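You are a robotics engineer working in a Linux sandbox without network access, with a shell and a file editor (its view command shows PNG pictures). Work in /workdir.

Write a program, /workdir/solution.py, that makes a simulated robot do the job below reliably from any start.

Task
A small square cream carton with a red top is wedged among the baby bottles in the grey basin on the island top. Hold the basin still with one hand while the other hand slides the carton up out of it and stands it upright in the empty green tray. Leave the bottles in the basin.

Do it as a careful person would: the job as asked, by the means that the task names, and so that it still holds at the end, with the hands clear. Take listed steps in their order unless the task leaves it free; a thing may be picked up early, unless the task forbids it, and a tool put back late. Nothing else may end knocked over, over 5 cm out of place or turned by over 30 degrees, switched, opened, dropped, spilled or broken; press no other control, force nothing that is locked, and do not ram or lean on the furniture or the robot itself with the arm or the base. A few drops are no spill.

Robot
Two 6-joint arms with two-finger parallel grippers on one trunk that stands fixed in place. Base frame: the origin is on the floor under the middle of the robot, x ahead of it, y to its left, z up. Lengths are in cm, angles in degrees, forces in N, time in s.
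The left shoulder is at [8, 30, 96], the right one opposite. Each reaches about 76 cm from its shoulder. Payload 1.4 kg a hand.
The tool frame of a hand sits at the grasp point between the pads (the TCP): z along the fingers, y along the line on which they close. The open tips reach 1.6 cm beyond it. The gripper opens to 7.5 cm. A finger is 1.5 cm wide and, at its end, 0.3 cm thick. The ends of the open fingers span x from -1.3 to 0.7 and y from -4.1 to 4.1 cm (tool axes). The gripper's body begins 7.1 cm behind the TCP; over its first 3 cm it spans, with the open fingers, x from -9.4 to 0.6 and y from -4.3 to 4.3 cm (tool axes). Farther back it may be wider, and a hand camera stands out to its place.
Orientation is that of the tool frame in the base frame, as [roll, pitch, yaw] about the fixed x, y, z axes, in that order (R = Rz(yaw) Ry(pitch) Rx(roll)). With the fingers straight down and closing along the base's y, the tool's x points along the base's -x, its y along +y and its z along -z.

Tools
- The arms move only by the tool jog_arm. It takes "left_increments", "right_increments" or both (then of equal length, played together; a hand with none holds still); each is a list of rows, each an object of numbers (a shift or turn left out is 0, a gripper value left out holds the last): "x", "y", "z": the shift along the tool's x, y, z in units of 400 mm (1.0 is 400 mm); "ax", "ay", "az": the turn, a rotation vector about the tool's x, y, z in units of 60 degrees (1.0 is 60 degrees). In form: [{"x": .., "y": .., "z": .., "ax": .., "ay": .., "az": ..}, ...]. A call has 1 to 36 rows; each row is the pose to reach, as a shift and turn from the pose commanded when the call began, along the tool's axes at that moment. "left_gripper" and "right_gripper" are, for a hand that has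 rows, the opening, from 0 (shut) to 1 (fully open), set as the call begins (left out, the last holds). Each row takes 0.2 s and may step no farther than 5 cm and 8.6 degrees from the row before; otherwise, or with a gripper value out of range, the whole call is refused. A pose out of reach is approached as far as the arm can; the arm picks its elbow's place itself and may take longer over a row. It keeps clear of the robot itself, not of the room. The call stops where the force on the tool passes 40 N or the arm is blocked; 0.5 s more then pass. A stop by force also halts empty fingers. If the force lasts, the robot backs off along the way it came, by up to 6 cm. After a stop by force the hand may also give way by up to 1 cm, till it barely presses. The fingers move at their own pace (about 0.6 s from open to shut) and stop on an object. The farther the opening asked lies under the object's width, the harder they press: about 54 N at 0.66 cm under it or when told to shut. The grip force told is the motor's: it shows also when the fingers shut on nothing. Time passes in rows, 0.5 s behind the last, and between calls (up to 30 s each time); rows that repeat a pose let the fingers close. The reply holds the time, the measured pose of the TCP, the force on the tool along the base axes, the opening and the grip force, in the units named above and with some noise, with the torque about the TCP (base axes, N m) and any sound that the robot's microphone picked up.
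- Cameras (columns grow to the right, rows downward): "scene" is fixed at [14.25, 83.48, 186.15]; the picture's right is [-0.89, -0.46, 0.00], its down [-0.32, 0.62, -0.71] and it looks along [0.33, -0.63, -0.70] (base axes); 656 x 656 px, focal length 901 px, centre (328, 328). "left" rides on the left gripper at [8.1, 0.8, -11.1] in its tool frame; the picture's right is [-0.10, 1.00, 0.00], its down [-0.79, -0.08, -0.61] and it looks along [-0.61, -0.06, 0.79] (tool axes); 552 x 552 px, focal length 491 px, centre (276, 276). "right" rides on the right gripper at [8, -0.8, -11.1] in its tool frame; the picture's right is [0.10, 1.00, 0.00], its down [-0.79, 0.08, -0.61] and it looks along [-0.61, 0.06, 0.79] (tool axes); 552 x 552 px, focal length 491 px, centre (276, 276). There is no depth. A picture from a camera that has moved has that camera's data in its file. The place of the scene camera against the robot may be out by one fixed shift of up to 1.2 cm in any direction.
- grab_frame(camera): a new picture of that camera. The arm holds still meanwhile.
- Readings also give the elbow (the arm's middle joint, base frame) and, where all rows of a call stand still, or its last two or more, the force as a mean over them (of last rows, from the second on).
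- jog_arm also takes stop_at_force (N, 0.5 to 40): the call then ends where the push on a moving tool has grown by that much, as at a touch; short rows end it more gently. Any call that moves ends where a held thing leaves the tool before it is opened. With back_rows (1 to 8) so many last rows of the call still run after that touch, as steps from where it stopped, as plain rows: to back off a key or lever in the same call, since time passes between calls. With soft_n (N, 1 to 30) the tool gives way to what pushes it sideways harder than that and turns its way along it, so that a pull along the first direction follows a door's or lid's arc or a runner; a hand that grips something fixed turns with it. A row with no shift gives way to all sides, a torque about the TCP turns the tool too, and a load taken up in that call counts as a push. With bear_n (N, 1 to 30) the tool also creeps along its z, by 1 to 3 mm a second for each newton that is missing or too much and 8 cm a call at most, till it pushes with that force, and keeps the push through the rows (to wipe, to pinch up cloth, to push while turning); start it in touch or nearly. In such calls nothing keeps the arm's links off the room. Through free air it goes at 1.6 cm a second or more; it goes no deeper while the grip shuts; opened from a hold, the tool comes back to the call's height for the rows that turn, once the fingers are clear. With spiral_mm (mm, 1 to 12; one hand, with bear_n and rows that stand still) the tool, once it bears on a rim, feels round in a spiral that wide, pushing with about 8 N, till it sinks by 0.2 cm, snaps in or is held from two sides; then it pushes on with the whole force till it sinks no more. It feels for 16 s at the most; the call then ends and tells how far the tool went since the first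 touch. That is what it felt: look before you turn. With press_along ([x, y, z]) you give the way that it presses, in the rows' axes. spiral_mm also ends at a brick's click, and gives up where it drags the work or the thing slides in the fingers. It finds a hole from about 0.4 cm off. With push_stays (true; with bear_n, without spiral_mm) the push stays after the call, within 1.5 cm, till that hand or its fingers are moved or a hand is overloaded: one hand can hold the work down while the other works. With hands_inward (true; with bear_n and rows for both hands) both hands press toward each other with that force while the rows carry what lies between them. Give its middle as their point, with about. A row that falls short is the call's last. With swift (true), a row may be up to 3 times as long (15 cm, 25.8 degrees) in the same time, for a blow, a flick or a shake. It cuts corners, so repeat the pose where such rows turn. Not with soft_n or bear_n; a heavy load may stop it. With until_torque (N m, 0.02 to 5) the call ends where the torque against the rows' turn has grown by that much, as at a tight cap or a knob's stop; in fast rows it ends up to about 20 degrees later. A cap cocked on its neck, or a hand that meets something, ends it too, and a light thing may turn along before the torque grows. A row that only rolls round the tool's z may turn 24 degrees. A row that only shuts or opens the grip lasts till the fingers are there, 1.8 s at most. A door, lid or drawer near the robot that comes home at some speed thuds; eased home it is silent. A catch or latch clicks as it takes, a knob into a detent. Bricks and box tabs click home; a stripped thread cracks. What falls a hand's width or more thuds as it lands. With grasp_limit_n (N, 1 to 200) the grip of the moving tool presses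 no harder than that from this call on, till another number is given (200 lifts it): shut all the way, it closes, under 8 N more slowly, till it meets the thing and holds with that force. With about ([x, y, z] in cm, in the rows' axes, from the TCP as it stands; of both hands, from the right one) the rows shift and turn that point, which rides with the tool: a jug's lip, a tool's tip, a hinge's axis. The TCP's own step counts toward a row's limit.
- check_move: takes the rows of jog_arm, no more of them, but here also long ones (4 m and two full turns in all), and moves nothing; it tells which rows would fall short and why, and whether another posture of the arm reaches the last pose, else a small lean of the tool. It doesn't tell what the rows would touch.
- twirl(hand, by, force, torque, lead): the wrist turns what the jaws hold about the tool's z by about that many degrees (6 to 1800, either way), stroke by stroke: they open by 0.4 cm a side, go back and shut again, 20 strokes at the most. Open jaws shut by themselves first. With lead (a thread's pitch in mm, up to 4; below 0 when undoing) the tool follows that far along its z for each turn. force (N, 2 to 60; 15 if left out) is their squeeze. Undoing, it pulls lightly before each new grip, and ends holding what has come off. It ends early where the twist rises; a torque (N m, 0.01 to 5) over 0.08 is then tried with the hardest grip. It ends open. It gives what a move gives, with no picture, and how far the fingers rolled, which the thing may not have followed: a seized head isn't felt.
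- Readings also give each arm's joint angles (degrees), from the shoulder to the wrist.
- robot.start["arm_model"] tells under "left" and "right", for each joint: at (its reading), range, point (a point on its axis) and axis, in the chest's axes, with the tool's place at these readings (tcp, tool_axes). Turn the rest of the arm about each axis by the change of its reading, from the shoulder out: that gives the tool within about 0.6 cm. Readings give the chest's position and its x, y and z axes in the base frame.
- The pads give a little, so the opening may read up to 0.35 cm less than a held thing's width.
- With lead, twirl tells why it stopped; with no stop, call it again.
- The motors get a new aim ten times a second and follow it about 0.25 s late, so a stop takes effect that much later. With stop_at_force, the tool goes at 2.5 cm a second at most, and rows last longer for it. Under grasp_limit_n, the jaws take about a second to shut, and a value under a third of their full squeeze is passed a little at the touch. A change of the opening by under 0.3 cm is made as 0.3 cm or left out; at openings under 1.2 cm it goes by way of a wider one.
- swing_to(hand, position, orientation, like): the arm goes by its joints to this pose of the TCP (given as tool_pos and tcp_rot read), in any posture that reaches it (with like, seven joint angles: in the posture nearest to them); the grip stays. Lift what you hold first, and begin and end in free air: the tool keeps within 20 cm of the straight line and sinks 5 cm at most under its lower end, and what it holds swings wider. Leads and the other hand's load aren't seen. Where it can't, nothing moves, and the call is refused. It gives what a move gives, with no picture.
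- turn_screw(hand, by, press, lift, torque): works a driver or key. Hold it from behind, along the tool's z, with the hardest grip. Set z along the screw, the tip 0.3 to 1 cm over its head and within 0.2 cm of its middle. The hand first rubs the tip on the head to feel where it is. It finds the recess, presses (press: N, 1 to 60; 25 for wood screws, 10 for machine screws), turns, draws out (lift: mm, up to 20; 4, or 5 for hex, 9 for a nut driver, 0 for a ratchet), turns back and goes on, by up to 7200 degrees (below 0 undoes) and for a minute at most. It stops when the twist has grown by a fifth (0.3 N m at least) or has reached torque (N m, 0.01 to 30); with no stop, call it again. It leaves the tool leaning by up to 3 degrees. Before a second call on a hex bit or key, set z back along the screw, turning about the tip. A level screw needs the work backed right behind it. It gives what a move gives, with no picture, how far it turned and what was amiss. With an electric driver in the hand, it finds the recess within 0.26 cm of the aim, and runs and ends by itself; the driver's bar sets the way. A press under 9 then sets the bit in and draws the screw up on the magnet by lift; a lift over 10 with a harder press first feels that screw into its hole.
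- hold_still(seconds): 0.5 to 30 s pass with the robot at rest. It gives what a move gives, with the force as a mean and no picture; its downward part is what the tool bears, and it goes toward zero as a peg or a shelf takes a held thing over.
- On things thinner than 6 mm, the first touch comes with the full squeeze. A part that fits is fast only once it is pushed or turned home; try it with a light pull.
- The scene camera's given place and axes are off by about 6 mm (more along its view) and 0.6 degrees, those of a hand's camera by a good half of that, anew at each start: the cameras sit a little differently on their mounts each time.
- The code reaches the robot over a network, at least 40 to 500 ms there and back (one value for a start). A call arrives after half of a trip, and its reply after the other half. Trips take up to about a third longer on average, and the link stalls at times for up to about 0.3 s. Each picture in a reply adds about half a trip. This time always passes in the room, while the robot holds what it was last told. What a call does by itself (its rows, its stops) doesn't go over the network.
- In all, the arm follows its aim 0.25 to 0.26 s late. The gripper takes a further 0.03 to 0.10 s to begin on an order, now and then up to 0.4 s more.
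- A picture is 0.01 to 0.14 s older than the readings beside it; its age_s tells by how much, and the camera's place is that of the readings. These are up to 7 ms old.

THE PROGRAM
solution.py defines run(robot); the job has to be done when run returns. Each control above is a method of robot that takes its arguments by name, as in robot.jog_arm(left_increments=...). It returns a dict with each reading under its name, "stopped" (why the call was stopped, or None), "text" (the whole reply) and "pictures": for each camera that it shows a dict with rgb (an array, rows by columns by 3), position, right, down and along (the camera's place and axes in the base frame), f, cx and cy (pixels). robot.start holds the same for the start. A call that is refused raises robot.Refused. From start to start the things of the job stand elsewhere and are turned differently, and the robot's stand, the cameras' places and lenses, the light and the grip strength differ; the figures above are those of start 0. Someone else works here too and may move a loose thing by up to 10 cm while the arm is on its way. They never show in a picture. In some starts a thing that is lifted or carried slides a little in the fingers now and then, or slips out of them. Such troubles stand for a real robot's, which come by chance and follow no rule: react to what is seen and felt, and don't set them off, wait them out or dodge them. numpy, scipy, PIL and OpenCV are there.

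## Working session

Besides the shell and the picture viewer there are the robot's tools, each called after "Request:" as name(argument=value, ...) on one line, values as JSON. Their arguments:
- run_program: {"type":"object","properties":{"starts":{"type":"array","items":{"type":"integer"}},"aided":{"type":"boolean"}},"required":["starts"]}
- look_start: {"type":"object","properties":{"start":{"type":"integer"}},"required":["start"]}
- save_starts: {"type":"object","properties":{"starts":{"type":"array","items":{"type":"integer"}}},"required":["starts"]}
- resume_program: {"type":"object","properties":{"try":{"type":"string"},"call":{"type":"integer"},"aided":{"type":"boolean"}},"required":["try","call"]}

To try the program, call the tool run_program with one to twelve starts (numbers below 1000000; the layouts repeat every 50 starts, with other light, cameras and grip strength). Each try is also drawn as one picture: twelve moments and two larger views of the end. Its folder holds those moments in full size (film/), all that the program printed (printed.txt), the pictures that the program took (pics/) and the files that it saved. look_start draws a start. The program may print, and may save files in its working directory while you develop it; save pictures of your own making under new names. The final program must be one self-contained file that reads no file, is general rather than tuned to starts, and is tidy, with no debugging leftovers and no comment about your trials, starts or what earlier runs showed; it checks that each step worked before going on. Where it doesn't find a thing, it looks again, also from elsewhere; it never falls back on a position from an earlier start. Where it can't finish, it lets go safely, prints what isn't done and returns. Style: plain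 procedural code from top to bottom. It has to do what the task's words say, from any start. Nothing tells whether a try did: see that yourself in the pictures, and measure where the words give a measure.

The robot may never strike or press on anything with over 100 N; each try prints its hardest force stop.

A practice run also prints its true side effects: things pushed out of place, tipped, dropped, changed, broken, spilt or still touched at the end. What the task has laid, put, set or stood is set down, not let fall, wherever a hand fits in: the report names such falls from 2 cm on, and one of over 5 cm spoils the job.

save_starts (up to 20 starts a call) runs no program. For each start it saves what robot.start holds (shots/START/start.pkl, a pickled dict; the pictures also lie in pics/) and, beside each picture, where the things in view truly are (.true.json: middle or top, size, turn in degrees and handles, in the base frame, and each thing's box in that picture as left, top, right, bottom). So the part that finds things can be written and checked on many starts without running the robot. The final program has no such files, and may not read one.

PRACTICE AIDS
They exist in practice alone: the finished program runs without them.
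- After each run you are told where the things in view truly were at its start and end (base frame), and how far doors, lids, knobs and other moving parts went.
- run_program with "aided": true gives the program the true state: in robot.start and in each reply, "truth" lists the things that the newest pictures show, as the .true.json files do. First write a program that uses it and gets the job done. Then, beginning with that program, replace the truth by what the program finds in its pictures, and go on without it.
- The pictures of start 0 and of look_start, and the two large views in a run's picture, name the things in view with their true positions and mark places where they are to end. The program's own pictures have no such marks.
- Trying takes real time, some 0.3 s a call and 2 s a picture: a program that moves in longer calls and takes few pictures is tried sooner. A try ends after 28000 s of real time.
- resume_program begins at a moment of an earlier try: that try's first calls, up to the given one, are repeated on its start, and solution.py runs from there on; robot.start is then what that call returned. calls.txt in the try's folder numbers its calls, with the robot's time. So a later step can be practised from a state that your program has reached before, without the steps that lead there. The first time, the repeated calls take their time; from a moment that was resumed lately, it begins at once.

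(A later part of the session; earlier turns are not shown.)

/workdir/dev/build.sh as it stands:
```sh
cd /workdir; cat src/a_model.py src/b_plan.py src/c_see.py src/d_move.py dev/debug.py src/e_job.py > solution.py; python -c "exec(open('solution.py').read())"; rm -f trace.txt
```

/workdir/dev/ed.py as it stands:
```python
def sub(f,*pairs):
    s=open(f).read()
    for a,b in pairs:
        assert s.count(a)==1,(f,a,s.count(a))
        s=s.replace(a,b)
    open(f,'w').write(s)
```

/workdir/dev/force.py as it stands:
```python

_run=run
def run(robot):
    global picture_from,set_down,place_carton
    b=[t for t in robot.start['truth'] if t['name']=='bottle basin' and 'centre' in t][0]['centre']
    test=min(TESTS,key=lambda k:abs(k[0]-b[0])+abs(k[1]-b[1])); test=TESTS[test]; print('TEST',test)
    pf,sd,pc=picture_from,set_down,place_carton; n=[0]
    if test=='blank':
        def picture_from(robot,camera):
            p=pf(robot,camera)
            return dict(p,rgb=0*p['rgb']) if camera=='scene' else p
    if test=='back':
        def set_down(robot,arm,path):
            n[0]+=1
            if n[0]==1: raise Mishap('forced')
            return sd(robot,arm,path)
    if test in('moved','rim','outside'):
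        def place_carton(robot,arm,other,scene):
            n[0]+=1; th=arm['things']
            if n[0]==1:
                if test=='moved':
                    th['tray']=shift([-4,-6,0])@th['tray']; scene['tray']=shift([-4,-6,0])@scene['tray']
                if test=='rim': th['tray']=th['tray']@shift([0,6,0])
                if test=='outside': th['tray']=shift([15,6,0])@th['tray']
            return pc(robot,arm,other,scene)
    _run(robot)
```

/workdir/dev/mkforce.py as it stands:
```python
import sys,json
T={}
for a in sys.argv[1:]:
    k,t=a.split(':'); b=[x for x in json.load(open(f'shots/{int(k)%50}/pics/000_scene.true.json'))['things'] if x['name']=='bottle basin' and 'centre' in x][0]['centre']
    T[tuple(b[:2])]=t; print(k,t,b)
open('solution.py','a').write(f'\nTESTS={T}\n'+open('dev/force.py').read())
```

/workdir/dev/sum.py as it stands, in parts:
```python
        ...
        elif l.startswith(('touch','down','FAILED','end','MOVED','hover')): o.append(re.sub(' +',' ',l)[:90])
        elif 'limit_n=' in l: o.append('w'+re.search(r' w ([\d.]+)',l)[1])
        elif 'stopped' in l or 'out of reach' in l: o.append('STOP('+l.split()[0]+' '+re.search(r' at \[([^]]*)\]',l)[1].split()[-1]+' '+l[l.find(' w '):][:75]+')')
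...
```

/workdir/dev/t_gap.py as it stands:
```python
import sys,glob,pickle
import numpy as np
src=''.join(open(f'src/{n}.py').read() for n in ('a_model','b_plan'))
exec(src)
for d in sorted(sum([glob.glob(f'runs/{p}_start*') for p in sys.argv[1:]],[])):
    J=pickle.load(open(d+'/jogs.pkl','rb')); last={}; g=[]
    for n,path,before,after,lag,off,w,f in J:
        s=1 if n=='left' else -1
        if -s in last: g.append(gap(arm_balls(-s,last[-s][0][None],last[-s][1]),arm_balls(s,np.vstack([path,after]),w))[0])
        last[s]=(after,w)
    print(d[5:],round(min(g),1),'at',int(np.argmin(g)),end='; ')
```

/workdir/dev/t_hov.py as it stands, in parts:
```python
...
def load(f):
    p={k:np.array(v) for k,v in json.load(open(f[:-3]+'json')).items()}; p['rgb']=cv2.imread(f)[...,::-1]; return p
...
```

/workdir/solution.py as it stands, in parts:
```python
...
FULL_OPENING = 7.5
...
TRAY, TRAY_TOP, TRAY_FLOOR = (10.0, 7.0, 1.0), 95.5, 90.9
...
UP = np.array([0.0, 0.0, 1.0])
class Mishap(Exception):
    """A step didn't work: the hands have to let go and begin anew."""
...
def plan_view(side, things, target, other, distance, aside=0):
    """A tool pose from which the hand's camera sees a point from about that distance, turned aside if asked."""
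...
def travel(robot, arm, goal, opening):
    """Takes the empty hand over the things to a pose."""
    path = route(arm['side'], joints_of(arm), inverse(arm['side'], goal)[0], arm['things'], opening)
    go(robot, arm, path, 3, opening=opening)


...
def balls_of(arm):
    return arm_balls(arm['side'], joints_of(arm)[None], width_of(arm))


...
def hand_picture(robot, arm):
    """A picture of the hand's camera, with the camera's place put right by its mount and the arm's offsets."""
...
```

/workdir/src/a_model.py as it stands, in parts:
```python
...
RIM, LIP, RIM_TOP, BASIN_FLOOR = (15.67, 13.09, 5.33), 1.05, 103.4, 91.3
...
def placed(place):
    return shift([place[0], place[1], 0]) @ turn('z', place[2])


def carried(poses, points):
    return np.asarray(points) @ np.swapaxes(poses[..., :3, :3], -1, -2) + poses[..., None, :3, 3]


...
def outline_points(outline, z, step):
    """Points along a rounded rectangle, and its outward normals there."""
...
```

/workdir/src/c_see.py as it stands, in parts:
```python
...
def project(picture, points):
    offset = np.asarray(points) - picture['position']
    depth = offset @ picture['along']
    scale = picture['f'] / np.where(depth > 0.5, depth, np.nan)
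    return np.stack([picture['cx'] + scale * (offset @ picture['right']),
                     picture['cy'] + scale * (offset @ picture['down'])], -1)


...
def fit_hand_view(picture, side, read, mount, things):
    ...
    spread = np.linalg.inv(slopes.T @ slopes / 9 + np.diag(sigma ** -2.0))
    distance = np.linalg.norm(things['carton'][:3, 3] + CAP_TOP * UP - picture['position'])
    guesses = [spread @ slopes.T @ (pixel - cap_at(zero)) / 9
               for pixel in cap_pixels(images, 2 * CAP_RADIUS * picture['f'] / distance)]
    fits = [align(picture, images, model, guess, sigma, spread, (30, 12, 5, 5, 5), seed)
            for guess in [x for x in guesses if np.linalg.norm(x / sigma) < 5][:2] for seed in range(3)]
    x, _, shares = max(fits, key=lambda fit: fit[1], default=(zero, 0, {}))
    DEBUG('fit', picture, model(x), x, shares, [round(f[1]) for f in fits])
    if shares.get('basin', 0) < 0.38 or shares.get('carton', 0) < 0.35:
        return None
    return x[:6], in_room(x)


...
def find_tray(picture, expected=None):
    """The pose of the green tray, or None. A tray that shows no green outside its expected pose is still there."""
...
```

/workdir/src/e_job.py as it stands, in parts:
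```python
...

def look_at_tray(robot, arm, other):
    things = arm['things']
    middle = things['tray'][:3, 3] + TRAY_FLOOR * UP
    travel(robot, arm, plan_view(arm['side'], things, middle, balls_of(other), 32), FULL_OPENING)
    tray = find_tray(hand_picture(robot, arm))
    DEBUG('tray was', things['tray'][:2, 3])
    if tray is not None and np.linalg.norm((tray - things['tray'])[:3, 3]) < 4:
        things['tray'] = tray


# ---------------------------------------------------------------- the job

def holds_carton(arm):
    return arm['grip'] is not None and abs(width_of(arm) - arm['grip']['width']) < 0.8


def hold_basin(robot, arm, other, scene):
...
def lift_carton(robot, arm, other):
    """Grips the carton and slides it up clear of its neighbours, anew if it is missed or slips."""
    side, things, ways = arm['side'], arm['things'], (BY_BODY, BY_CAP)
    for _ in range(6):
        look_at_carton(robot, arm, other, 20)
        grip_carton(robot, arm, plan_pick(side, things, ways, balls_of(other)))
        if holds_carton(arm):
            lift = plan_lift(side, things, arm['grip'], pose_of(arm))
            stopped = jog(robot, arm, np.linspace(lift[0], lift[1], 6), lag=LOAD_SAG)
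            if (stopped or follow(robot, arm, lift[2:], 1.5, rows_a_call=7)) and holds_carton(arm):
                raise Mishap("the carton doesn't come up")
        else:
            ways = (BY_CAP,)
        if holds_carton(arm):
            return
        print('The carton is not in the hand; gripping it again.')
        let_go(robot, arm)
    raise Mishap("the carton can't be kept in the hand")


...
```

```bash
cd /workdir; for s in 52 51; do echo == $s; grep -v '^t[0-9]\|^mount\|^unmoved' runs/017_start$s/trace.txt | cut -c1-190 | head -42; done
```

```text
== 52
   truth scene bot [55.5, 11.7, 97.1] -135 0
fit standing {} []
fit  {} []
   truth left bot [55.5, 11.7, 97.1] -135 0 lid [53.0, 2.8, 104.4] 135 0
tray [ 66.15 -27.13   5.99] 0.07 0.67
fit standing {} []
fit  {'carton': 0.48, 'basin': 0.34} [23, 22, 37, 31, 25, 26, 15, 18, 55, 59, 60, 52]
   truth right bot [55.5, 11.7, 97.1] -135 0 lid [53.0, 2.8, 104.4] 135 0 tab [63.9, -21.1, 93.0] 13 0
tray [ 60.34 -21.62  15.02] 0.46 0.58
fit standing {'carton': 0.76} [42, 55, 58, 14, 13, 14]
fit  {'carton': 0.65, 'basin': 0.47} [90, 77, 88, 57, 47, 25, 29, 42, 14, 35, 45, 37]
   truth right bot [55.5, 11.7, 97.1] -135 0 lid [53.0, 2.8, 104.4] 135 0 tab [63.9, -21.1, 93.0] 13 0
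fit [-1.4   0.11 -0.13 -1.44  2.75  2.3   0.6  -2.39  0.85 -0.31  0.75  1.15] {'carton': 0.84, 'basin': 0.83} [119, 119, 119]
   truth right bot [55.5, 11.7, 97.1] -135 0 tab [63.9, -21.1, 93.0] 13 0 lid [53.0, 2.8, 104.4] 135 0
tray [ 65.3  -24.04  10.68] 0.45 0.95
tray was [ 58.32 -20.21]
   truth scene bot [55.5, 11.7, 97.1] -135 0
fit  {} []
   truth left bot [55.5, 11.7, 97.1] -135 0 lid [53.0, 2.8, 104.4] 135 0 tab [63.9, -21.1, 93.0] 13 0
fit [ 0.35  0.52  0.29  0.6  -1.97 -2.28  1.36 -4.33  0.05  0.67  0.86  1.58] {'carton': 0.66, 'basin': 0.67} [71, 71, 71, 21, 23, 23]
   truth scene bot [55.5, 11.7, 97.1] -135 0 lid [53.0, 2.8, 104.4] 135 0
fit  {} []
   truth right bot [55.7, 11.4, 97.1] -135 0 lid [53.2, 2.6, 104.4] 135 0 tab [63.9, -21.1, 93.0] 13 0
fit [-0.86  0.29  0.32 -2.19  1.77  1.85  0.17 -1.01  1.43  0.09  0.18 -1.51] {'carton': 0.74, 'basin': 0.79} [123, 122, 123]
grip 2.5 60 1.2
touch -0.05
   truth scene bot [55.7, 11.4, 97.1] -135 0 lid [51.7, 1.4, 120.0] 135 3 tab [63.9, -21.1, 93.0] 13 0
   truth scene bot [55.7, 11.4, 97.1] -135 0 lid [57.5, -17.9, 111.9] 105 0 tab [63.9, -21.1, 93.0] 13 0
   truth scene bot [55.7, 11.4, 97.1] -135 0 lid [57.3, -18.1, 112.9] 103 3 tab [63.9, -21.0, 93.0] 13 0
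   truth scene bot [55.8, 11.4, 97.1] -135 0 lid [57.6, -18.0, 112.8] 103 7 tab [64.0, -20.8, 93.0] 13 0
   truth scene bot [55.8, 11.4, 97.1] -135 0 lid [57.8, -18.0, 112.3] 103 13 tab [64.0, -20.7, 93.0] 13 0
   truth scene bot [55.8, 11.4, 97.1] -135 0 lid [58.2, -17.9, 112.2] 103 20 tab [63.8, -20.6, 93.0] 13 0
down -1.69
   truth scene bot [55.8, 11.4, 97.1] -135 0
fit standing {} []
fit  {} []
   truth right bot [55.8, 11.4, 97.1] -135 0 tab [57.2, -21.3, 93.0] 15 0 lid [60.6, -17.1, 93.6] 105 91
tray [ 57.48 -23.11  13.91] 0.36 0.25
fit standing {'carton': 0.23} [16, 9, 13]
fit  {'carton': 0.1, 'basin': 0.57} [47, 35, 30, 31, 39, 27, 29, 31]
   truth left bot [55.8, 11.4, 97.1] -135 0
tray [ 45.19 -12.78  13.02] 0.34 0.1
== 51
   truth scene bot [47.8, -12.0, 97.1] 0 0
fit standing {} []
fit  {} []
   truth left bot [47.8, -12.0, 97.1] 0 0 lid [55.8, -7.5, 104.4] -90 0 tab [70.6, 14.7, 93.0] 103 0
tray [ 75.39  14.44 104.7 ] -0.58 1.09
fit standing {} []
fit  {'carton': 0.33, 'basin': 0.42} [55, 45, 35, 47]
   truth right bot [47.8, -12.0, 97.1] 0 0 lid [55.8, -7.5, 104.4] -90 0
tray [ 71.04  23.52 173.54] 0.28 0.42
fit standing {'carton': 0.78} [45, 42, 43, 0, -1, -2]
fit  {'carton': 0.45, 'basin': 0.76} [60, 58, 76, 47, 24, 19, 28, 23, 39, 34, 40, 27]
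   truth left bot [47.8, -12.0, 97.1] 0 0 lid [55.8, -7.5, 104.4] -90 0 tab [70.6, 14.7, 93.0] 103 0
fit [-0.58  0.27  0.06  2.82 -0.5  -0.19 -7.31  2.33  3.47  0.88  0.44 -4.06] {'carton': 0.77, 'basin': 0.69} [63, 60, 69, 17, 23, 21]
   truth left bot [47.8, -12.0, 97.1] 0 0 tab [70.6, 14.7, 93.0] 103 0 lid [55.8, -7.5, 104.4] -90 0
tray [ 69.69  15.55 103.4 ] 0.19 0.89
tray was [63.86 26.23]
   truth scene bot [47.8, -12.0, 97.1] 0 0
fit  {} []
   truth right bot [47.8, -12.0, 97.1] 0 0 lid [55.8, -7.5, 104.4] -90 0 tab [70.6, 14.7, 93.0] 103 0
fit [-1.13  0.35 -0.16 -2.58  0.57 -0.59 -5.09  1.74 -0.96  0.78  0.06 -2.49] {'carton': 0.76, 'basin': 0.89} [64, 65, 64]
   truth scene bot [47.8, -12.0, 97.1] 0 0 lid [55.8, -7.5, 104.4] -90 0
fit  {} []
   truth left bot [48.0, -12.0, 97.1] 0 0 lid [55.9, -7.5, 104.4] -90 0 tab [70.6, 14.7, 93.0] 103 0
fit [ 0.05  0.16  0.57  1.7   0.22  0.15  0.24 -0.35  0.32 -0.08  0.2  -0.55] {'carton': 0.82, 'basin': 0.72} [101, 101, 101, 16, 9, 13]
grip 0 78 -0.2
touch -0.09
   truth scene bot [48.0, -12.0, 97.1] 0 0 lid [55.8, -7.0, 118.0] -88 2 tab [70.6, 14.7, 93.0] 103 0
   truth scene bot [48.0, -12.0, 97.1] 0 0 lid [64.2, 25.6, 112.0] -34 0 tab [70.6, 14.7, 93.0] 103 0
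   truth scene bot [48.0, -12.0, 97.1] -1 0 lid [64.2, 26.0, 111.7] -34 0 tab [70.6, 14.7, 93.0] 102 0
   truth scene bot [48.0, -12.0, 97.1] -1 0 lid [64.4, 25.9, 111.1] -34 1 tab [70.6, 14.7, 93.0] 102 0
   truth scene bot [48.0, -12.0, 97.1] -1 0 lid [64.4, 25.9, 111.2] -34 1 tab [70.6, 14.7, 93.0] 102 0
   truth scene bot [48.0, -12.0, 97.1] -1 0 lid [64.3, 25.9, 111.2] -34 1 tab [70.6, 14.7, 93.0] 102 0
FAILED the carton can't be set down in the tray
down 0.19
   truth scene bot [48.0, -12.0, 97.1] -1 0
fit standing {} []
fit  {} []
   truth left bot [48.0, -12.0, 97.1] -1 0 lid [56.5, -7.7, 104.4] -85 0 tab [70.6, 14.7, 93.0] 102 0
tray [ 69.85  15.77 101.88] 0.45 0.91
fit standing {} []
fit  {'carton': 0.59, 'basin': 0.67} [93, 47, 59, 43, 31, 36, 33, 40]
   truth left bot [48.0, -12.0, 97.1] -1 0 lid [56.5, -7.7, 104.4] -85 0 tab [70.6, 14.7, 93.0] 102 0
```

```bash
cd /workdir; awk '/^FAILED the carton can/{f=1} f' runs/017_start51/trace.txt | grep -v '^mount\|^unmoved' | cut -c1-175 | sed -n '18,50p'; grep -m1 -B3 'limit_n=15' runs/017_start51/trace.txt | cut -c1-175
```

```text
   truth left bot [48.0, -12.0, 97.1] -1 0 lid [56.5, -7.7, 104.4] -85 0 tab [70.6, 14.7, 93.0] 102 0
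tray [ 69.85  15.77 101.88] 0.45 0.91
fit standing {} []
fit  {'carton': 0.59, 'basin': 0.67} [93, 47, 59, 43, 31, 36, 33, 40]
t174.0 l 16 gripper=1.00 at [ 21.3  42.5 114.1] err [-0.  -0.3  0.1] lag [-0.7  0.   0.4 -0.5 -0.4  0. ] dq [-13  -8   8  -4   0   0] Fz 2.4 w 7.5 0.1  
t180.8 l 23 gripper=1.00 at [ 49.4  -1.1 111.1] err [0.3 0.8 0.2] lag [ 0.2  0.7 -0.2 -0.5  0.  -0.2] dq [ 9  8 -7 -1  0  0] Fz -7.1 w 7.5 0.1  
   truth left bot [48.0, -12.0, 97.1] -1 0 lid [56.5, -7.7, 104.4] -85 0 tab [70.6, 14.7, 93.0] 102 0
fit [ 0.14  0.16  0.69  1.95 -3.58 -0.89 -0.   -2.18  4.   -0.36 -0.13 -1.54] {'carton': 0.8, 'basin': 0.43} [82, 82, 82, 17, 20, 20]
t184.6 l 10 gripper=1.00 at [ 54.6  17.2 100.2] err [ 0.4 -0.4 -0.7] lag [-0.1 -1.   0.8 -0.6  0.2  0.5] dq [-7 -4 12 -7  1  0] Fz 2.1 w 7.5 0.1  
   truth left bot [48.0, -12.0, 97.1] -1 0 tab [70.6, 14.7, 93.0] 102 0 lid [56.5, -7.7, 104.4] -85 0
tray [ 69.61  12.93 102.42] 0.29 0.94
tray was [69.73 13.6 ]
t189.6 l 19 gripper=1.00 at [ 21.4  42.7 114.4] err [ 0.1 -0.1  0.4] lag [-0.9 -0.3  0.7  0.2 -0.5 -0.2] dq [-10 -12   4   6   0   0] Fz 3.2 w 7.5 0.1  
   truth scene bot [48.0, -12.0, 97.1] -1 0
fit  {} []
t195.2 r 22 gripper=1.00 at [ 45.6  -7.6 113. ] err [-0.1 -0.1  0. ] lag [ 0.1  0.3 -0.1 -0.1  0.1  0.1] dq [ 7 12 -5  0  2  2] Fz -2.3 w 7.5 0.0  
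   truth right bot [48.0, -12.0, 97.1] -1 0 lid [56.5, -7.7, 104.4] -85 0 tab [70.6, 14.7, 93.0] 102 0
fit [ 0.21 -0.52 -1.02  2.1  -0.12 -0.99  0.03 -1.56  1.48 -0.73 -0.5   0.53] {'carton': 0.57, 'basin': 0.42} [46, 46, 46, 23, 24, 24]
t201.6 r 17 gripper=0.53 at [ 37.9 -13.9 109. ] err [ 0.2  0.2 -0.2] lag [-0.2 -0.5  0.2 -0.1 -0.3 -0.2] dq [ -1  -4   6  -1  -5 -16] Fz -1.2 w 4.04 0.1  
   truth scene bot [48.0, -12.0, 97.1] -1 0 lid [56.5, -7.7, 104.4] -85 0
fit  {} []
t204.7 r 10 at [ 39.2 -12.9 103.4] err [-0.1 -0.2  0.6] lag [-0.1  0.3  0.7 -0.8 -0.4 -0.1] dq [ 0  1  4 -5  0  0] Fz 1.9 w 4.04 0.0  
t205.8 r 2 at [ 39.3 -12.8 102.8] err [-0.1 -0.   0. ] lag [-0.   0.6  0.3 -0.7 -0.3  0.2] dq [ 0  1  0 -1  0  0] Fz 1.4 w 4.04 0.1  
t209.3 r 3 limit_n=15.00 gripper=0.00 at [ 39.3 -12.7 102.5] err [ 0.   0.1 -0.3] lag [ 0.   0.3 -0.  -0.3  0.1  0.1] dq [0 0 0 0 0 0] Fz 0.1 w 0.0 19.0  
FAILED the basin's rim wasn't caught
t211.2 r 3 gripper=0.53 at [ 39.3 -12.7 102.5] err [-0.  0. -0.] lag [-0.   0.3 -0.1 -0.2  0.   0. ] dq [0 0 0 0 0 0] Fz 0.8 w 4.0 0.0  
t213.6 r 8 at [ 37.8 -13.8 108.2] err [ 0.1  0.2 -0.6] lag [-0.2 -0.3 -0.8  0.5 -0.1 -0.2] dq [ 0  0 -6  6  0  0] Fz -2.6 w 4.0 0.0  
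t218.2 r 19 gripper=0.53 at [ 21.  -42.8 114.7] err [-0.3  0.   0.7] lag [-0.2 -0.1  0.6 -0.2 -0.5  0.1] dq [-13  -2   4   0   1  11] Fz 0.2 w 4.0 0.1  
   truth scene bot [48.0, -12.0, 97.1] -1 0
fit standing {} []
fit  {} []
t222.4 l 16 gripper=1.00 at [ 33.3  17.8 115.8] err [ 0.1  0.5 -0.2] lag [ 0.3 -0.   0.   0.4  0.  -0.2] dq [13  8 -8  4  0  0] Fz -3.6 w 7.5 0.0  
   truth left bot [48.0, -12.0, 97.1] -1 0 lid [56.5, -7.7, 104.4] -85 0 tab [70.6, 14.7, 93.0] 102 0
unmoved carton None
t57.0 r 11 at [ 34.4  -6.6 102. ] err [-0.2  0.1 -0.5] lag [ 0.1 -0.7  0.7 -0.6  0.3  0.2] dq [ 1  0  5 -5  0  1] Fz 2.0 w 4.0 0.0  
t58.1 r 2 at [ 34.5  -6.7 102.4] err [-0. -0. -0.] lag [ 0.1 -0.6  0.5 -0.5  0.2  0.1] dq [ 0 -1  0 -1  1  1] Fz 3.2 w 4.0 0.0  
t61.5 r 3 limit_n=15.00 gripper=0.00 at [ 34.5  -6.7 102.3] err [-0.1  0.  -0.1] lag [ 0.  -0.6  0.3 -0.5  0.3  0.9] dq [0 0 0 0 0 0] Fz 0.1 w 1.22 11.5  
```

```bash
cd /workdir; export OMP_NUM_THREADS=1; cat > /tmp/a.py <<'E'
import glob,re,pickle,json
import numpy as np,cv2
H=[];S=[]
for d in glob.glob('runs/01[2-7]_start*'):
    if d[-2:] in('51','52'): continue
    L=open(d+'/trace.txt').read().split('\n')
    for i,l in enumerate(L):
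        b=re.search(r"'basin': ([\d.]+)",l); c=re.search(r"'carton': ([\d.]+)",l)
        if l.startswith('fit [') and b and not L[i+1].startswith('hover'): H.append((float(b[1]),float(c[1]) if c else 0,d[5:]))
print(len(H),sorted(H)[:12]); print(sorted(H,key=lambda h:h[1])[:8])
DEBUG=lambda *a:None
exec(''.join(open(f'src/{n}.py').read() for n in ('a_model','b_plan','c_see')))
V=[]
for f in glob.glob('shots/*/start.pkl'):
    p=pickle.load(open(f,'rb'))['pictures']['scene']
    b=[x for x in json.load(open(f[:-9]+'pics/000_scene.true.json'))['things'] if x['name']=='bottle basin' and 'centre' in x][0]
    px=project(p,carried(placed([*b['centre'][:2],b['yaw']]),outline_points(RIM,RIM_TOP,1)[0]))
    V.append(round(float((np.abs(px-328)<324).all(1).mean()),2))
print(sorted(V)[:15])
E
python /tmp/a.py
```

```text
143 [(0.48, 0.23, '013_start28'), (0.51, 0.73, '013_start28'), (0.53, 0.76, '017_start53'), (0.57, 0.83, '017_start53'), (0.61, 0.8, '012_start21'), (0.62, 0.82, '012_start21'), (0.64, 0.76, '016_start19'), (0.66, 0.47, '013_start28'), (0.66, 0.71, '016_start19'), (0.66, 0.76, '013_start19'), (0.67, 0.71, '013_start19'), (0.67, 0.76, '013_start28')]
[(0.48, 0.23, '013_start28'), (0.66, 0.47, '013_start28'), (0.81, 0.52, '015_start24'), (0.85, 0.54, '015_start24'), (0.81, 0.55, '013_start24'), (0.81, 0.58, '014_start24'), (0.79, 0.59, '014_start9'), (0.77, 0.6, '016_start9')]
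[0.72, 0.75, 0.75, 0.81, 0.86, 0.89, 0.92, 0.93, 0.94, 0.94, 1.0, 1.0, 1.0, 1.0, 1.0]
```

```bash
cd /workdir; export OMP_NUM_THREADS=1; python - <<'E'
import sys; sys.path.insert(0,'dev')
from ed import sub
sub('src/c_see.py',("shares.get('basin', 0) < 0.38","shares.get('basin', 0) < 0.46"))
s=open('src/e_job.py').read()
a=s.index('def look_at_tray'); b=s.index('# ---------------------------------------------------------------- the job')
s=s[:a]+'''def look_at_tray(robot, arm, other):
    """Puts the arm's record of the tray right, looking again from elsewhere till a picture bears it out."""
    things = arm['things']
    for aside in (0, 20, -20):
        expected = things['tray'][:3, 3]
        travel(robot, arm, plan_view(arm['side'], things, expected + TRAY_FLOOR * UP, balls_of(other), 32, aside),
               FULL_OPENING)
        tray = find_tray(hand_picture(robot, arm))
        DEBUG('tray was', expected[:2], None if tray is None else round(np.linalg.norm(tray[:3, 3] - expected), 1))
        if tray is not None:
            things['tray'] = tray
            if np.linalg.norm(tray[:3, 3] - expected) < 3:
                return


'''+s[b:]
open('src/e_job.py','w').write(s)
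sub('src/e_job.py',
("""LOAD_SAG)
    raise Mishap("the carton can't be set down in the tray")""","""LOAD_SAG)
            break
    raise Mishap("the carton can't be set down in the tray")"""))
sub('dev/sum.py',("        elif 'limit_n='","        elif l.startswith('tray was'): o.append('tr'+l.split()[-1])\n        elif 'limit_n='"))
E
sh dev/build.sh; python dev/mkforce.py 52:blank 51:blank >/dev/null; sed -i "s/test=min(TESTS,key=lambda k:abs(k\[0\]-b\[0\])+abs(k\[1\]-b\[1\])); test=TESTS\[test\]/test=TESTS.get(tuple(b[:2]))/" dev/force.py solution.py; grep -n "TESTS" solution.py
```

```text
1094:TESTS={(55.5, 11.7): 'blank', (47.8, -12.0): 'blank'}
1100:    test=TESTS.get(tuple(b[:2])); print('TEST',test)
```

Request:
run_program(starts=[52,51,100,112,123,131,135,138,105,133], aided=true)

```text
start 52: the program ran to its end; ended at 168 s after 76 calls; force stops 0; side effects: none; picture: runs/018_start52/film.png
truly, at the start (base frame, cm): bottle basin middle [55.5, 11.7, 97.1], turned -135.0 degrees; light cream carton middle [53.0, 2.8, 97.9], turned 135.0 degrees; tablet tray top [63.9, -21.1, 90.9], turned 13.0 degrees; tablet tray middle [63.9, -21.1, 93.0], turned 13.0 degrees; baby bottle middle [57.9, 21.4, 99.4], turned 135.0 degrees; baby bottle middle [52.3, 16.6, 98.8], turned -165.0 degrees; foil box middle [57.3, 23.3, 69.2], turned 135.0 degrees; bottle teat ring middle [57.9, 21.4, 108.8], turned 135.0 degrees; collapsible tub middle [55.5, 11.7, 93.0], turned -135.0 degrees; bottle cover middle [58.1, 13.6, 93.6], turned 135.0 degrees; baby bottle middle [46.7, 8.5, 100.0], turned -105.0 degrees; bottle teat ring middle [53.7, 9.5, 94.0], turned 135.0 degrees; lid middle [53.0, 2.8, 104.4], turned 135.0 degrees; baby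 bottle middle [64.1, 12.4, 96.8], turned -45.0 degrees; bottle teat ring middle [59.0, 6.4, 94.0], turned 135.0 degrees
truly, at the end (base frame, cm): bottle basin middle [55.7, 11.5, 97.1], turned -135.0 degrees; light cream carton middle [63.6, -21.3, 97.5], turned 97.0 degrees; tablet tray top [64.0, -21.1, 90.9], turned 13.0 degrees; bottle teat ring middle [58.0, 21.3, 108.8], turned 135.0 degrees; baby bottle middle [52.4, 16.5, 98.8], turned -165.0 degrees
TEST blank
The carton is not in the hand; gripping it again.
The carton is not in the hand; gripping it again.
The carton stands upright in the tray.

start 51: the program ran to its end; ended at 150 s after 63 calls; force stops 0; side effects: none; picture: runs/018_start51/film.png
truly, at the start (base frame, cm): bottle basin middle [47.8, -12.0, 97.1], turned 0.0 degrees; light cream carton middle [55.8, -7.5, 97.9], turned -90.0 degrees; tablet tray top [70.6, 14.7, 90.9], turned 103.0 degrees; baby bottle middle [39.2, -17.2, 99.4], turned -90.0 degrees; baby bottle middle [46.6, -17.8, 98.8], turned -30.0 degrees; bottle cover middle [44.6, -11.6, 93.6], turned -90.0 degrees; bottle teat ring middle [39.2, -17.2, 108.8], turned -90.0 degrees; collapsible tub middle [47.8, -12.0, 93.0], turned 0.0 degrees; bottle teat ring middle [50.6, -11.7, 94.0], turned -90.0 degrees; baby bottle middle [56.3, -16.0, 100.0], turned 30.0 degrees; tea candles box middle [48.0, 35.0, 79.7], turned -78.0 degrees; baby bottle middle [41.2, -6.4, 96.8], turned 90.0 degrees; foil box middle [48.0, -11.0, 69.2], turned -90.0 degrees; bottle teat ring middle [49.0, -5.8, 94.0], turned -90.0 degrees; wax paper box middle [48.0, 35.0, 75.5], turned -90.0 degrees; snack bags box middle [45.0, 60.0, 73.4], turned -90.0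 degrees
truly, at the end (base frame, cm): bottle basin middle [48.5, -11.4, 97.1], turned 4.0 degrees; light cream carton middle [71.1, 14.6, 97.5], turned -45.0 degrees; tablet tray top [70.6, 14.7, 90.9], turned 102.0 degrees; bottle teat ring middle [40.2, -17.1, 108.8], turned -86.0 degrees; baby bottle middle [40.2, -17.1, 99.4], turned -86.0 degrees; baby bottle middle [47.6, -17.2, 98.8], turned -26.0 degrees; bottle cover middle [45.3, -11.2, 93.6], turned -86.0 degrees; baby bottle middle [41.6, -6.2, 96.8], turned 94.0 degrees
truly, parts that move: child lock turns from 0 (shut) to 90 (open) degrees: 0 at the start, 0 to 0 on the way, 0 at the end
TEST blank
The carton stands upright in the tray.

start 100: the program ran to its end; ended at 114 s after 44 calls; force stops 0; side effects: none; picture: runs/018_start100/film.png
truly, at the start (base frame, cm): bottle basin middle [72.5, 24.5, 97.1], turned 180.0 degrees; light cream carton middle [64.5, 20.0, 97.9], turned 90.0 degrees; tablet tray top [57.1, -12.0, 90.9], turned -49.0 degrees; tablet tray middle [57.1, -12.0, 93.0], turned -49.0 degrees; baby bottle middle [64.0, 28.5, 100.0], turned -150.0 degrees; bottle teat ring middle [69.7, 24.2, 94.0], turned 90.0 degrees; lid middle [64.5, 20.0, 104.4], turned 90.0 degrees; collapsible tub middle [72.5, 24.5, 93.0], turned 180.0 degrees; bottle teat ring middle [71.3, 18.3, 94.0], turned 90.0 degrees; baby bottle middle [73.7, 30.3, 98.8], turned 150.0 degrees; bottle cover middle [75.7, 24.1, 93.6], turned 90.0 degrees; baby bottle middle [79.1, 18.9, 96.8], turned -90.0 degrees; baby bottle middle [81.1, 29.7, 99.4], turned 90.0 degrees
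truly, at the end (base frame, cm): bottle basin middle [72.5, 24.4, 97.1], turned -180.0 degrees; light cream carton middle [57.8, -12.1, 97.5], turned 61.0 degrees; tablet tray top [57.1, -12.0, 90.9], turned -49.0 degrees
TEST None
The carton stands upright in the tray.

start 112: the program ran to its end; ended at 106 s after 46 calls; force stops 0; side effects: none; picture: runs/018_start112/film.png
truly, at the start (base frame, cm): bottle basin middle [57.5, -12.2, 97.1], turned 0.0 degrees; light cream carton middle [65.5, -7.7, 97.9], turned -90.0 degrees; tablet tray top [69.3, 21.8, 90.9], turned -131.0 degrees; snack bags box middle [45.0, 40.0, 73.4], turned -90.0 degrees; wax paper box middle [48.0, 15.0, 75.5], turned -90.0 degrees; baby bottle middle [48.9, -17.4, 99.4], turned -90.0 degrees; bottle teat ring middle [48.9, -17.4, 108.8], turned -90.0 degrees; tablet tray middle [69.3, 21.8, 93.0], turned -131.0 degrees; white storage bin middle [51.5, 40.0, 70.7], turned -90.0 degrees; small basket middle [48.5, 15.5, 69.7], turned -90.0 degrees; baby bottle middle [50.9, -6.6, 96.8], turned 90.0 degrees; baby bottle middle [56.3, -18.0, 98.8], turned -30.0 degrees; child lock middle [34.0, 9.5, 63.5], turned to 0.0 degrees (shut 0.0, open 90.0); foil box middle [48.0, -31.0, 69.2], turned -90.0 degrees
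truly, at the end (base frame, cm): bottle basin middle [57.3, -12.2, 97.1], turned 0.0 degrees; light cream carton middle [69.2, 22.0, 97.5], turned -62.0 degrees; tablet tray top [69.3, 21.8, 90.9], turned -131.0 degrees; bottle teat ring middle [48.7, -17.4, 108.8], turned -90.0 degrees; baby bottle middle [48.7, -17.4, 99.4], turned -90.0 degrees
truly, parts that move: child lock turns from 0 (shut) to 90 (open) degrees: 0 at the start, 0 to 0 on the way, 0 at the end
TEST None
The carton stands upright in the tray.

start 123: the program ran to its end; ended at 94 s after 42 calls; force stops 0; side effects: none; picture: runs/018_start123/film.png
truly, at the start (base frame, cm): bottle basin middle [57.5, -12.1, 97.1], turned 0.0 degrees; light cream carton middle [65.5, -7.6, 97.9], turned -90.0 degrees; tablet tray top [75.5, 20.6, 90.9], turned -84.0 degrees; wax paper box middle [48.0, 25.0, 75.5], turned -90.0 degrees; bottle teat ring middle [48.9, -17.3, 108.8], turned -90.0 degrees; baby bottle middle [48.9, -17.3, 99.4], turned -90.0 degrees; small basket middle [48.5, 25.5, 69.7], turned -90.0 degrees; child lock middle [34.0, 19.5, 63.5], turned to 0.0 degrees (shut 0.0, open 90.0); baby bottle middle [50.9, -6.5, 96.8], turned 90.0 degrees; storage bags box middle [40.0, 3.5, 69.2], turned -94.0 degrees; baby bottle middle [56.3, -17.9, 98.8], turned -30.0 degrees
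truly, at the end (base frame, cm): bottle basin middle [57.4, -12.1, 97.1], turned 0.0 degrees; light cream carton middle [76.3, 22.0, 97.5], turned -36.0 degrees; tablet tray top [75.5, 20.6, 90.9], turned -84.0 degrees; bottle teat ring middle [48.8, -17.3, 108.8], turned -90.0 degrees; baby bottle middle [48.8, -17.3, 99.4], turned -90.0 degrees
truly, parts that move: child lock turns from 0 (shut) to 90 (open) degrees: 0 at the start, 0 to 0 on the way, 0 at the end
TEST None
The carton stands upright in the tray.

start 131: the program ran to its end; ended at 101 s after 42 calls; force stops 0; side effects: none; picture: runs/018_start131/film.png
truly, at the start (base frame, cm): bottle basin middle [53.1, -17.0, 97.1], turned 0.0 degrees; light cream carton middle [61.1, -12.5, 97.9], turned -90.0 degrees; tablet tray top [72.5, 17.9, 90.9], turned 130.0 degrees; baby bottle middle [44.5, -22.2, 99.4], turned -90.0 degrees; tea candles box middle [53.0, 30.0, 79.7], turned -78.0 degrees; baby bottle middle [51.9, -22.8, 98.8], turned -30.0 degrees; wax paper box middle [53.0, 30.0, 75.5], turned -90.0 degrees; child lock middle [39.0, 24.5, 63.5], turned to 0.0 degrees (shut 0.0, open 90.0); bottle cover middle [49.9, -16.6, 93.6], turned -90.0 degrees; bottle teat ring middle [44.5, -22.2, 108.8], turned -90.0 degrees; collapsible tub middle [53.1, -17.0, 93.0], turned 0.0 degrees; bottle teat ring middle [55.9, -16.7, 94.0], turned -90.0 degrees; small basket middle [53.5, 30.5, 69.7], turned -90.0 degrees; baby bottle middle [46.5, -11.4, 96.8], turned 90.0 degrees; storage bags box middle [45.0, 8.5, 69.2], turned -94.0 degrees; baby bottle middle [61.6, -21.0, 100.0], turned 30.0 degrees
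truly, at the end (base frame, cm): bottle basin middle [52.9, -17.0, 97.1], turned 0.0 degrees; light cream carton middle [70.2, 20.1, 97.5], turned -42.0 degrees; tablet tray top [72.5, 17.9, 90.9], turned 130.0 degrees; bottle teat ring middle [44.3, -22.2, 108.8], turned -90.0 degrees; baby bottle middle [44.3, -22.2, 99.4], turned -90.0 degrees; baby bottle middle [51.7, -22.8, 98.8], turned -30.0 degrees; baby bottle middle [46.3, -11.4, 96.8], turned 90.0 degrees; bottle cover middle [49.7, -16.6, 93.6], turned -90.0 degrees
truly, parts that move: child lock turns from 0 (shut) to 90 (open) degrees: 0 at the start, 0 to 0 on the way, 0 at the end
TEST None
The carton stands upright in the tray.

start 135: the program ran to its end; ended at 110 s after 44 calls; force stops 0; side effects: none; picture: runs/018_start135/film.png
truly, at the start (base frame, cm): bottle basin middle [57.5, -4.7, 97.1], turned 0.0 degrees; light cream carton middle [65.5, -0.2, 97.9], turned -90.0 degrees; tablet tray top [62.5, 20.2, 90.9], turned -177.0 degrees; wax paper box middle [48.0, 25.0, 75.5], turned -90.0 degrees; tablet tray middle [62.5, 20.2, 93.0], turned -177.0 degrees; baby bottle middle [50.9, 0.9, 96.8], turned 90.0 degrees; snack bags box middle [45.0, 50.0, 73.4], turned -90.0 degrees; small basket middle [48.5, 25.5, 69.7], turned -90.0 degrees; child lock middle [34.0, 19.5, 63.5], turned to 0.0 degrees (shut 0.0, open 90.0); bottle teat ring middle [58.7, 1.5, 94.0], turned -90.0 degrees; bottle cover middle [54.3, -4.3, 93.6], turned -90.0 degrees; baby bottle middle [48.9, -9.9, 99.4], turned -90.0 degrees; bottle teat ring middle [48.9, -9.9, 108.8], turned -90.0 degrees; storage bags box middle [40.0, 3.5, 69.2], turned -94.0 degrees
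truly, at the end (base frame, cm): bottle basin middle [57.5, -4.7, 97.1], turned 0.0 degrees; light cream carton middle [62.2, 19.7, 97.5], turned -38.0 degrees; tablet tray top [62.5, 20.2, 90.9], turned -177.0 degrees; bottle teat ring middle [48.9, -9.9, 108.8], turned -90.0 degrees
truly, parts that move: child lock turns from 0 (shut) to 90 (open) degrees: 0 at the start, 0 to 0 on the way, 0 at the end
TEST None
The carton stands upright in the tray.

start 138: the program ran to its end; ended at 138 s after 59 calls; force stops 0; side effects: none; picture: runs/018_start138/film.png
truly, at the start (base frame, cm): bottle basin middle [57.5, -10.9, 97.1], turned 0.0 degrees; light cream carton middle [65.5, -6.4, 97.9], turned -90.0 degrees; tablet tray top [60.8, 17.0, 90.9], turned -15.0 degrees; wax paper box middle [48.0, 25.0, 75.5], turned -90.0 degrees; tablet tray middle [60.8, 17.0, 93.0], turned -15.0 degrees; small basket middle [48.5, 25.5, 69.7], turned -90.0 degrees; bottle teat ring middle [48.9, -16.1, 108.8], turned -90.0 degrees; baby bottle middle [48.9, -16.1, 99.4], turned -90.0 degrees; baby bottle middle [50.9, -5.3, 96.8], turned 90.0 degrees; child lock middle [34.0, 19.5, 63.5], turned to 0.0 degrees (shut 0.0, open 90.0); storage bags box middle [40.0, 3.5, 69.2], turned -94.0 degrees; baby bottle middle [56.3, -16.7, 98.8], turned -30.0 degrees
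truly, at the end (base frame, cm): bottle basin middle [57.3, -10.8, 97.1], turned 0.0 degrees; light cream carton middle [60.8, 18.4, 97.5], turned -39.0 degrees; tablet tray top [60.8, 17.0, 90.9], turned -15.0 degrees; bottle teat ring middle [48.7, -16.0, 108.8], turned -90.0 degrees; baby bottle middle [48.7, -16.0, 99.4], turned -90.0 degrees
truly, parts that move: child lock turns from 0 (shut) to 90 (open) degrees: 0 at the start, 0 to 0 on the way, 0 at the end
TEST None
The carton is not in the hand; gripping it again.
The carton stands upright in the tray.

start 105: the program ran to its end; ended at 102 s after 46 calls; force stops 0; side effects: none; picture: runs/018_start105/film.png
truly, at the start (base frame, cm): bottle basin middle [47.6, -5.4, 97.1], turned -45.0 degrees; light cream carton middle [56.4, -7.9, 97.9], turned -135.0 degrees; tablet tray top [73.9, 7.6, 90.9], turned -162.0 degrees; baby bottle middle [42.6, -8.7, 98.8], turned -75.0 degrees; baby bottle middle [50.8, -14.3, 100.0], turned -15.0 degrees; baby bottle middle [37.8, -3.0, 99.4], turned -135.0 degrees; collapsible tub middle [47.6, -5.4, 93.0], turned -45.0 degrees; bottle teat ring middle [49.8, -7.2, 94.0], turned -135.0 degrees; bottle cover middle [45.6, -2.9, 93.6], turned -135.0 degrees; baby bottle middle [46.9, 3.2, 96.8], turned 45.0 degrees; foil box middle [47.4, 7.8, 69.2], turned -135.0 degrees; bottle teat ring middle [37.8, -3.0, 108.8], turned -135.0 degrees; storage bags box middle [59.0, 30.8, 69.2], turned -139.0 degrees; food bags box middle [62.6, 19.4, 79.2], turned -143.0 degrees; bottle teat ring middle [52.8, -1.9, 94.0], turned -135.0 degrees; lid middle [56.4, -7.9, 104.4], turned -135.0 degrees
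truly, at the end (base frame, cm): bottle basin middle [47.5, -5.5, 97.1], turned -45.0 degrees; light cream carton middle [72.8, 6.9, 97.5], turned -126.0 degrees; tablet tray top [73.9, 7.6, 90.9], turned -162.0 degrees; baby bottle middle [42.6, -8.8, 98.8], turned -75.0 degrees; bottle teat ring middle [37.8, -3.1, 108.8], turned -135.0 degrees
TEST None
The carton stands upright in the tray.

start 133: the program ran to its end; ended at 106 s after 46 calls; force stops 0; side effects: none; picture: runs/018_start133/film.png
truly, at the start (base frame, cm): bottle basin middle [72.5, 18.1, 97.1], turned 180.0 degrees; light cream carton middle [64.5, 13.6, 97.9], turned 90.0 degrees; tablet tray top [55.0, -16.5, 90.9], turned -133.0 degrees; baby bottle middle [64.0, 22.1, 100.0], turned -150.0 degrees; tablet tray middle [55.0, -16.5, 93.0], turned -133.0 degrees; bottle teat ring middle [69.7, 17.8, 94.0], turned 90.0 degrees; lid middle [64.5, 13.6, 104.4], turned 90.0 degrees; collapsible tub middle [72.5, 18.1, 93.0], turned 180.0 degrees; baby bottle middle [73.7, 23.9, 98.8], turned 150.0 degrees; bottle teat ring middle [71.3, 11.9, 94.0], turned 90.0 degrees; bottle cover middle [75.7, 17.7, 93.6], turned 90.0 degrees; baby bottle middle [81.1, 23.3, 99.4], turned 90.0 degrees; baby bottle middle [79.1, 12.5, 96.8], turned -90.0 degrees
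truly, at the end (base frame, cm): bottle basin middle [72.5, 18.2, 97.1], turned -180.0 degrees; light cream carton middle [56.0, -17.7, 97.5], turned 57.0 degrees; tablet tray top [55.0, -16.5, 90.9], turned -133.0 degrees; lid middle [56.0, -17.7, 104.0], turned 57.0 degrees
TEST None
The carton stands upright in the tray.
```

```bash
cd /workdir; python dev/sum.py 018; python dev/t_gap.py 018
```

```text
018/51 trNone tr12.6 tr0.2 w2.21 touch -0.23 w2.64 down -0.04 end [-3.54 -1.96 0. ] | shares 0.71 0.75 beyond 0 basin - -
018/52 tr7.9 tr0.1 w0.96 touch 0.13 w5.28 STOP(t84.5 109.9  w 3.0 0.0 stopped in row 6 (right hand): the held thing left the tool; the) touch -0.05 w5.28 STOP(t103.4 106.3  w 1.72 0.0 stopped in row 6 (right hand): the held thing left the tool; th) touch 0.18 w5.28 down 0.84 end [-1.18 0.12 -0.57] | shares 0.78 0.6 beyond 0 basin - -
018/100 tr1.4 w1.32 touch -0.3 w2.64 down 0.48 end [ 0.08 -1.24 -0.13] | shares 0.89 0.65 beyond 0.07 basin 0.0 0.0
018/105 tr1.4 w1.07 touch -0.26 w2.63 down 0.16 end [-2.18 0.68 -0.16] | shares 0.64 0.46 beyond 0.05 basin 0.0 0.0
018/112 tr0.7 w1.03 touch 0.06 w2.64 down -0.3 end [-0.51 0.18 -0.38] | shares 0.59 0.66 beyond 0.03 basin 0.0 0.0
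018/123 tr1.0 w1.08 touch -0.32 w2.62 down -0.01 end [ 1.3 -0.54 -0.5 ] | shares 0.56 0.76 beyond 0.06 basin 0.0 0.0
018/131 tr1.3 w1.07 touch -0.1 w2.65 down -0.58 end [ 3.11 1.14 -0.22] | shares 0.59 0.75 beyond 0.1 basin 0.0 0.0
018/133 tr1.2 w1.61 touch -0.24 w2.65 down 0.45 end [ 0.53 -0.94 -0.25] | shares 0.87 0.66 beyond 0.04 basin 0.0 0.0
018/135 tr1.9 w1.22 touch -0.34 w2.66 down -0.1 end [-0.48 -0.22 0.14] | shares 0.75 0.7 beyond 0.06 basin 0.0 0.0
018/138 tr0.9 w1.05 touch 0.12 w2.66 STOP(t73.8 112.4  w 0.0 0.1 stopped in row 5 (left hand): the held thing left the tool; the ) touch -0.07 w2.64 down 0.06 end [ 0.42 -1.59 -0.29] | shares 0.61 0.66 beyond 0.03 basin 0.0 0.0
018_start100 2.9 at 13; 018_start105 6.8 at 11; 018_start112 5.6 at 20; 018_start123 5.9 at 10; 018_start131 7.4 at 9; 018_start133 3.0 at 14; 018_start135 5.2 at 17; 018_start138 5.7 at 24; 018_start51 4.4 at 27; 018_start52 8.5 at 38; 
```

```bash
cd /workdir; grep -A6 '^touch' runs/018_start52/trace.txt | cut -c1-185; grep -A5 '^touch' runs/018_start138/trace.txt | cut -c1-185 | head -6; grep -h 'truth' runs/018_start52/trace.txt | tail -9 | cut -c1-120
```

```text
touch 0.13
t80.5 r 3 limit_n=21.00 gripper=0.00 at [ 53.9   1.3 102.4] err [-0.1  0.1 -0.1] lag [ 0.1  0.7 -0.1  0.1  0.2 -0.1] dq [0 0 0 0 0 0] Fz 0.6 w 5.28 18.1  
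t82.4 r 6 at [ 54.1   1.1 103. ] err [-0.1  0.1 -0.4] lag [-0.3 -1.6 -1.6 -3.6 -0.4 -0.2] dq [ 0  0 -1  1 -1  0] Fz -3.6 w 5.28 18.0  
t84.5 r 8 at [ 55.3   1.4 109.9] err [0.6 0.5 3.1] lag [0. 0. 0. 0. 0. 0.] dq [ 0  1 -6  6  0  0] Fz 3.3 w 3.0 0.0 stopped in row 6 (right hand): the held thing left the tool; the comma
t86.1 r 3 gripper=1.00 at [ 55.3   1.5 109.9] err [-0.  0. -0.] lag [-0.  -0.   0.   0.   0.1 -0. ] dq [0 0 0 0 0 0] Fz 0.3 w 7.48 0.0  
t87.7 r 5 at [ 52.9  -0.8 113.5] err [ 0.2  0.3 -1. ] lag [-0.3 -0.8 -0.6  0.5 -0.4 -0.3] dq [-1 -5 -2  6 -1  0] Fz -2.6 w 7.48 0.0  
t89.5 r 5 gripper=1.00 at [ 48.4  -4.1 111.1] err [-0.  -0.2  0.2] lag [ 0.1 -0.6 -0.5  0.3  0.2 -0.2] dq [ 0 -1 -3 15  3  0] Fz -5.9 w 7.48 0.0  
--
touch -0.05
t99.9 r 3 limit_n=21.00 gripper=0.00 at [ 54.8   2.3 102.6] err [-0.   0.  -0.1] lag [ 0.2  0.5  0.   0.  -0.   0.3] dq [0 0 0 0 0 0] Fz 1.7 w 5.28 18.6  
t103.4 r 6 at [ 55.8   2.7 106.3] err [0.7 0.6 2.7] lag [0. 0. 0. 0. 0. 0.] dq [ 0  0 -3  3  0  0] Fz 1.4 w 1.72 0.0 stopped in row 6 (right hand): the held thing left the tool; the com
t105.6 r 3 gripper=1.00 at [ 55.8   2.6 106.3] err [ 0. -0. -0.] lag [ 0. -0. -0.  0.  0. -0.] dq [0 0 0 0 0 0] Fz 0.1 w 7.48 0.0  
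t107.2 r 5 at [ 53.6   0.4 110.5] err [ 0.4  0.4 -0.1] lag [-0.1 -1.1  0.8  0.8 -0.  -0.3] dq [-1 -6  1  5 -1  0] Fz 1.7 w 7.48 0.0  
t109.9 r 10 gripper=1.00 at [ 48.1  -4.3 111.2] err [-0.6 -0.7  0.3] lag [ 0.4  0.8 -0.9  0.3  0.5 -0.1] dq [ 0  6 -7 14  1 -1] Fz -7.0 w 7.48 0.0  
   truth right bot [55.7, 11.5, 97.1] -135 0 lid [53.5, 2.7, 104.4] 134 0 tab [63.9, -21.1, 93.0] 13 0
--
touch 0.18
t121.5 r 3 limit_n=21.00 gripper=0.00 at [ 53.8   1.7 102.2] err [-0.   0.  -0.3] lag [ 0.2  0.8 -0.4  0.4  0.1  0.1] dq [0 0 0 0 0 0] Fz -0.3 w 5.28 18.0  
t123.4 r 6 at [ 54.1   1.5 103.7] err [ 0.1 -0.   0.5] lag [ 0.  -1.1 -1.2 -3.3 -0.1 -0. ] dq [ 0  0 -3  3  0  0] Fz -6.3 w 5.28 18.5  
t125.5 r 7 at [ 54.1   1.2 107.4] err [ 0.1  0.2 -0.7] lag [-0.1 -1.8 -1.5 -2.9 -0.2 -0. ] dq [ 0  1 -7  6  0  0] Fz -8.3 w 5.28 18.0  
t127.5 r 7 at [ 53.    0.5 113. ] err [-0.1 -0.2  0.2] lag [ 0.  -0.9 -2.6 -2.3 -0.   0.1] dq [ 0  0 -6  6  0  0] Fz -5.4 w 5.28 18.4  
t129.4 r 7 at [ 52.2   0.2 117. ] err [-0.2 -0.4  0.8] lag [ 0.3  0.2 -2.9 -2.3  0.3  0.3] dq [ 0  2 -7  5  0  0] Fz -7.2 w 5.28 18.0  
   truth scene bot [55.7, 11.5, 97.1] -135 0 lid [51.8, 1.3, 118.9] 134 2 tab [63.9, -21.1, 93.0] 13 0
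touch 0.12
t69.1 l 3 limit_n=25.00 gripper=0.00 at [ 64.3  -6.1 104.7] err [-0.1 -0.1  0. ] lag [-0.   0.8  0.4  1.9  0.7 -0.1] dq [0 0 0 0 0 0] Fz 2.7 w 2.66 24.4  
t71.2 l 6 at [ 64.3  -5.9 105.1] err [ 0.1 -0.2 -0.6] lag [-0.1 -2.  -1.7 -2.6 -0.2  0. ] dq [ 0 -1 -1  1  0  0] Fz -4.8 w 2.66 24.0  
t73.8 l 6 at [ 63.7  -4.6 112.4] err [0.4 0.  2.6] lag [0. 0. 0. 0. 0. 0.] dq [ 0 -2 -2  2  0  1] Fz -0.8 w 0.0 0.1 stopped in row 5 (left hand): the held thing left the tool; the comma
t75.7 l 3 gripper=0.73 at [ 63.7  -4.6 112.5] err [-0.  -0.   0.1] lag [-0.   0.1 -0.3  0.4 -0.  -0. ] dq [0 0 0 0 0 0] Fz 0.6 w 5.5 0.0  
t77.7 l 6 at [ 61.8  -1.6 115. ] err [ 0.3 -0.3 -0.7] lag [-0.3 -0.8 -0.1  0.8 -0.6 -0.3] dq [-2 -6  4  1 -2  0] Fz 2.9 w 5.5 0.0  
   truth left bot [55.5, 11.7, 97.1] -135 0 lid [53.0, 2.8, 104.4] 135 0 tab [63.9, -21.1, 93.0] 13 0
   truth scene bot [55.5, 11.7, 97.1] -135 0 lid [53.0, 2.8, 104.4] 135 0
   truth right bot [55.7, 11.5, 97.1] -135 0 lid [53.2, 2.7, 104.4] 135 0 tab [63.9, -21.1, 93.0] 13 0
   truth right bot [55.7, 11.5, 97.1] -135 0 lid [53.7, 2.8, 104.4] 136 0 tab [63.9, -21.1, 93.0] 13 0
   truth right bot [55.7, 11.5, 97.1] -135 0 lid [53.5, 2.7, 104.4] 134 0 tab [63.9, -21.1, 93.0] 13 0
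   truth scene bot [55.7, 11.5, 97.1] -135 0 lid [51.8, 1.3, 118.9] 134 2 tab [63.9, -21.1, 93.0] 13 0
   truth scene bot [55.7, 11.5, 97.1] -135 0 lid [64.1, -21.0, 111.9] 98 1 tab [63.9, -21.1, 93.0] 13 0
   truth scene bot [55.7, 11.5, 97.1] -135 0
   truth right bot [55.7, 11.5, 97.1] -135 0 lid [63.6, -21.3, 104.0] 97 0 tab [64.0, -21.1, 93.0] 13 0
```

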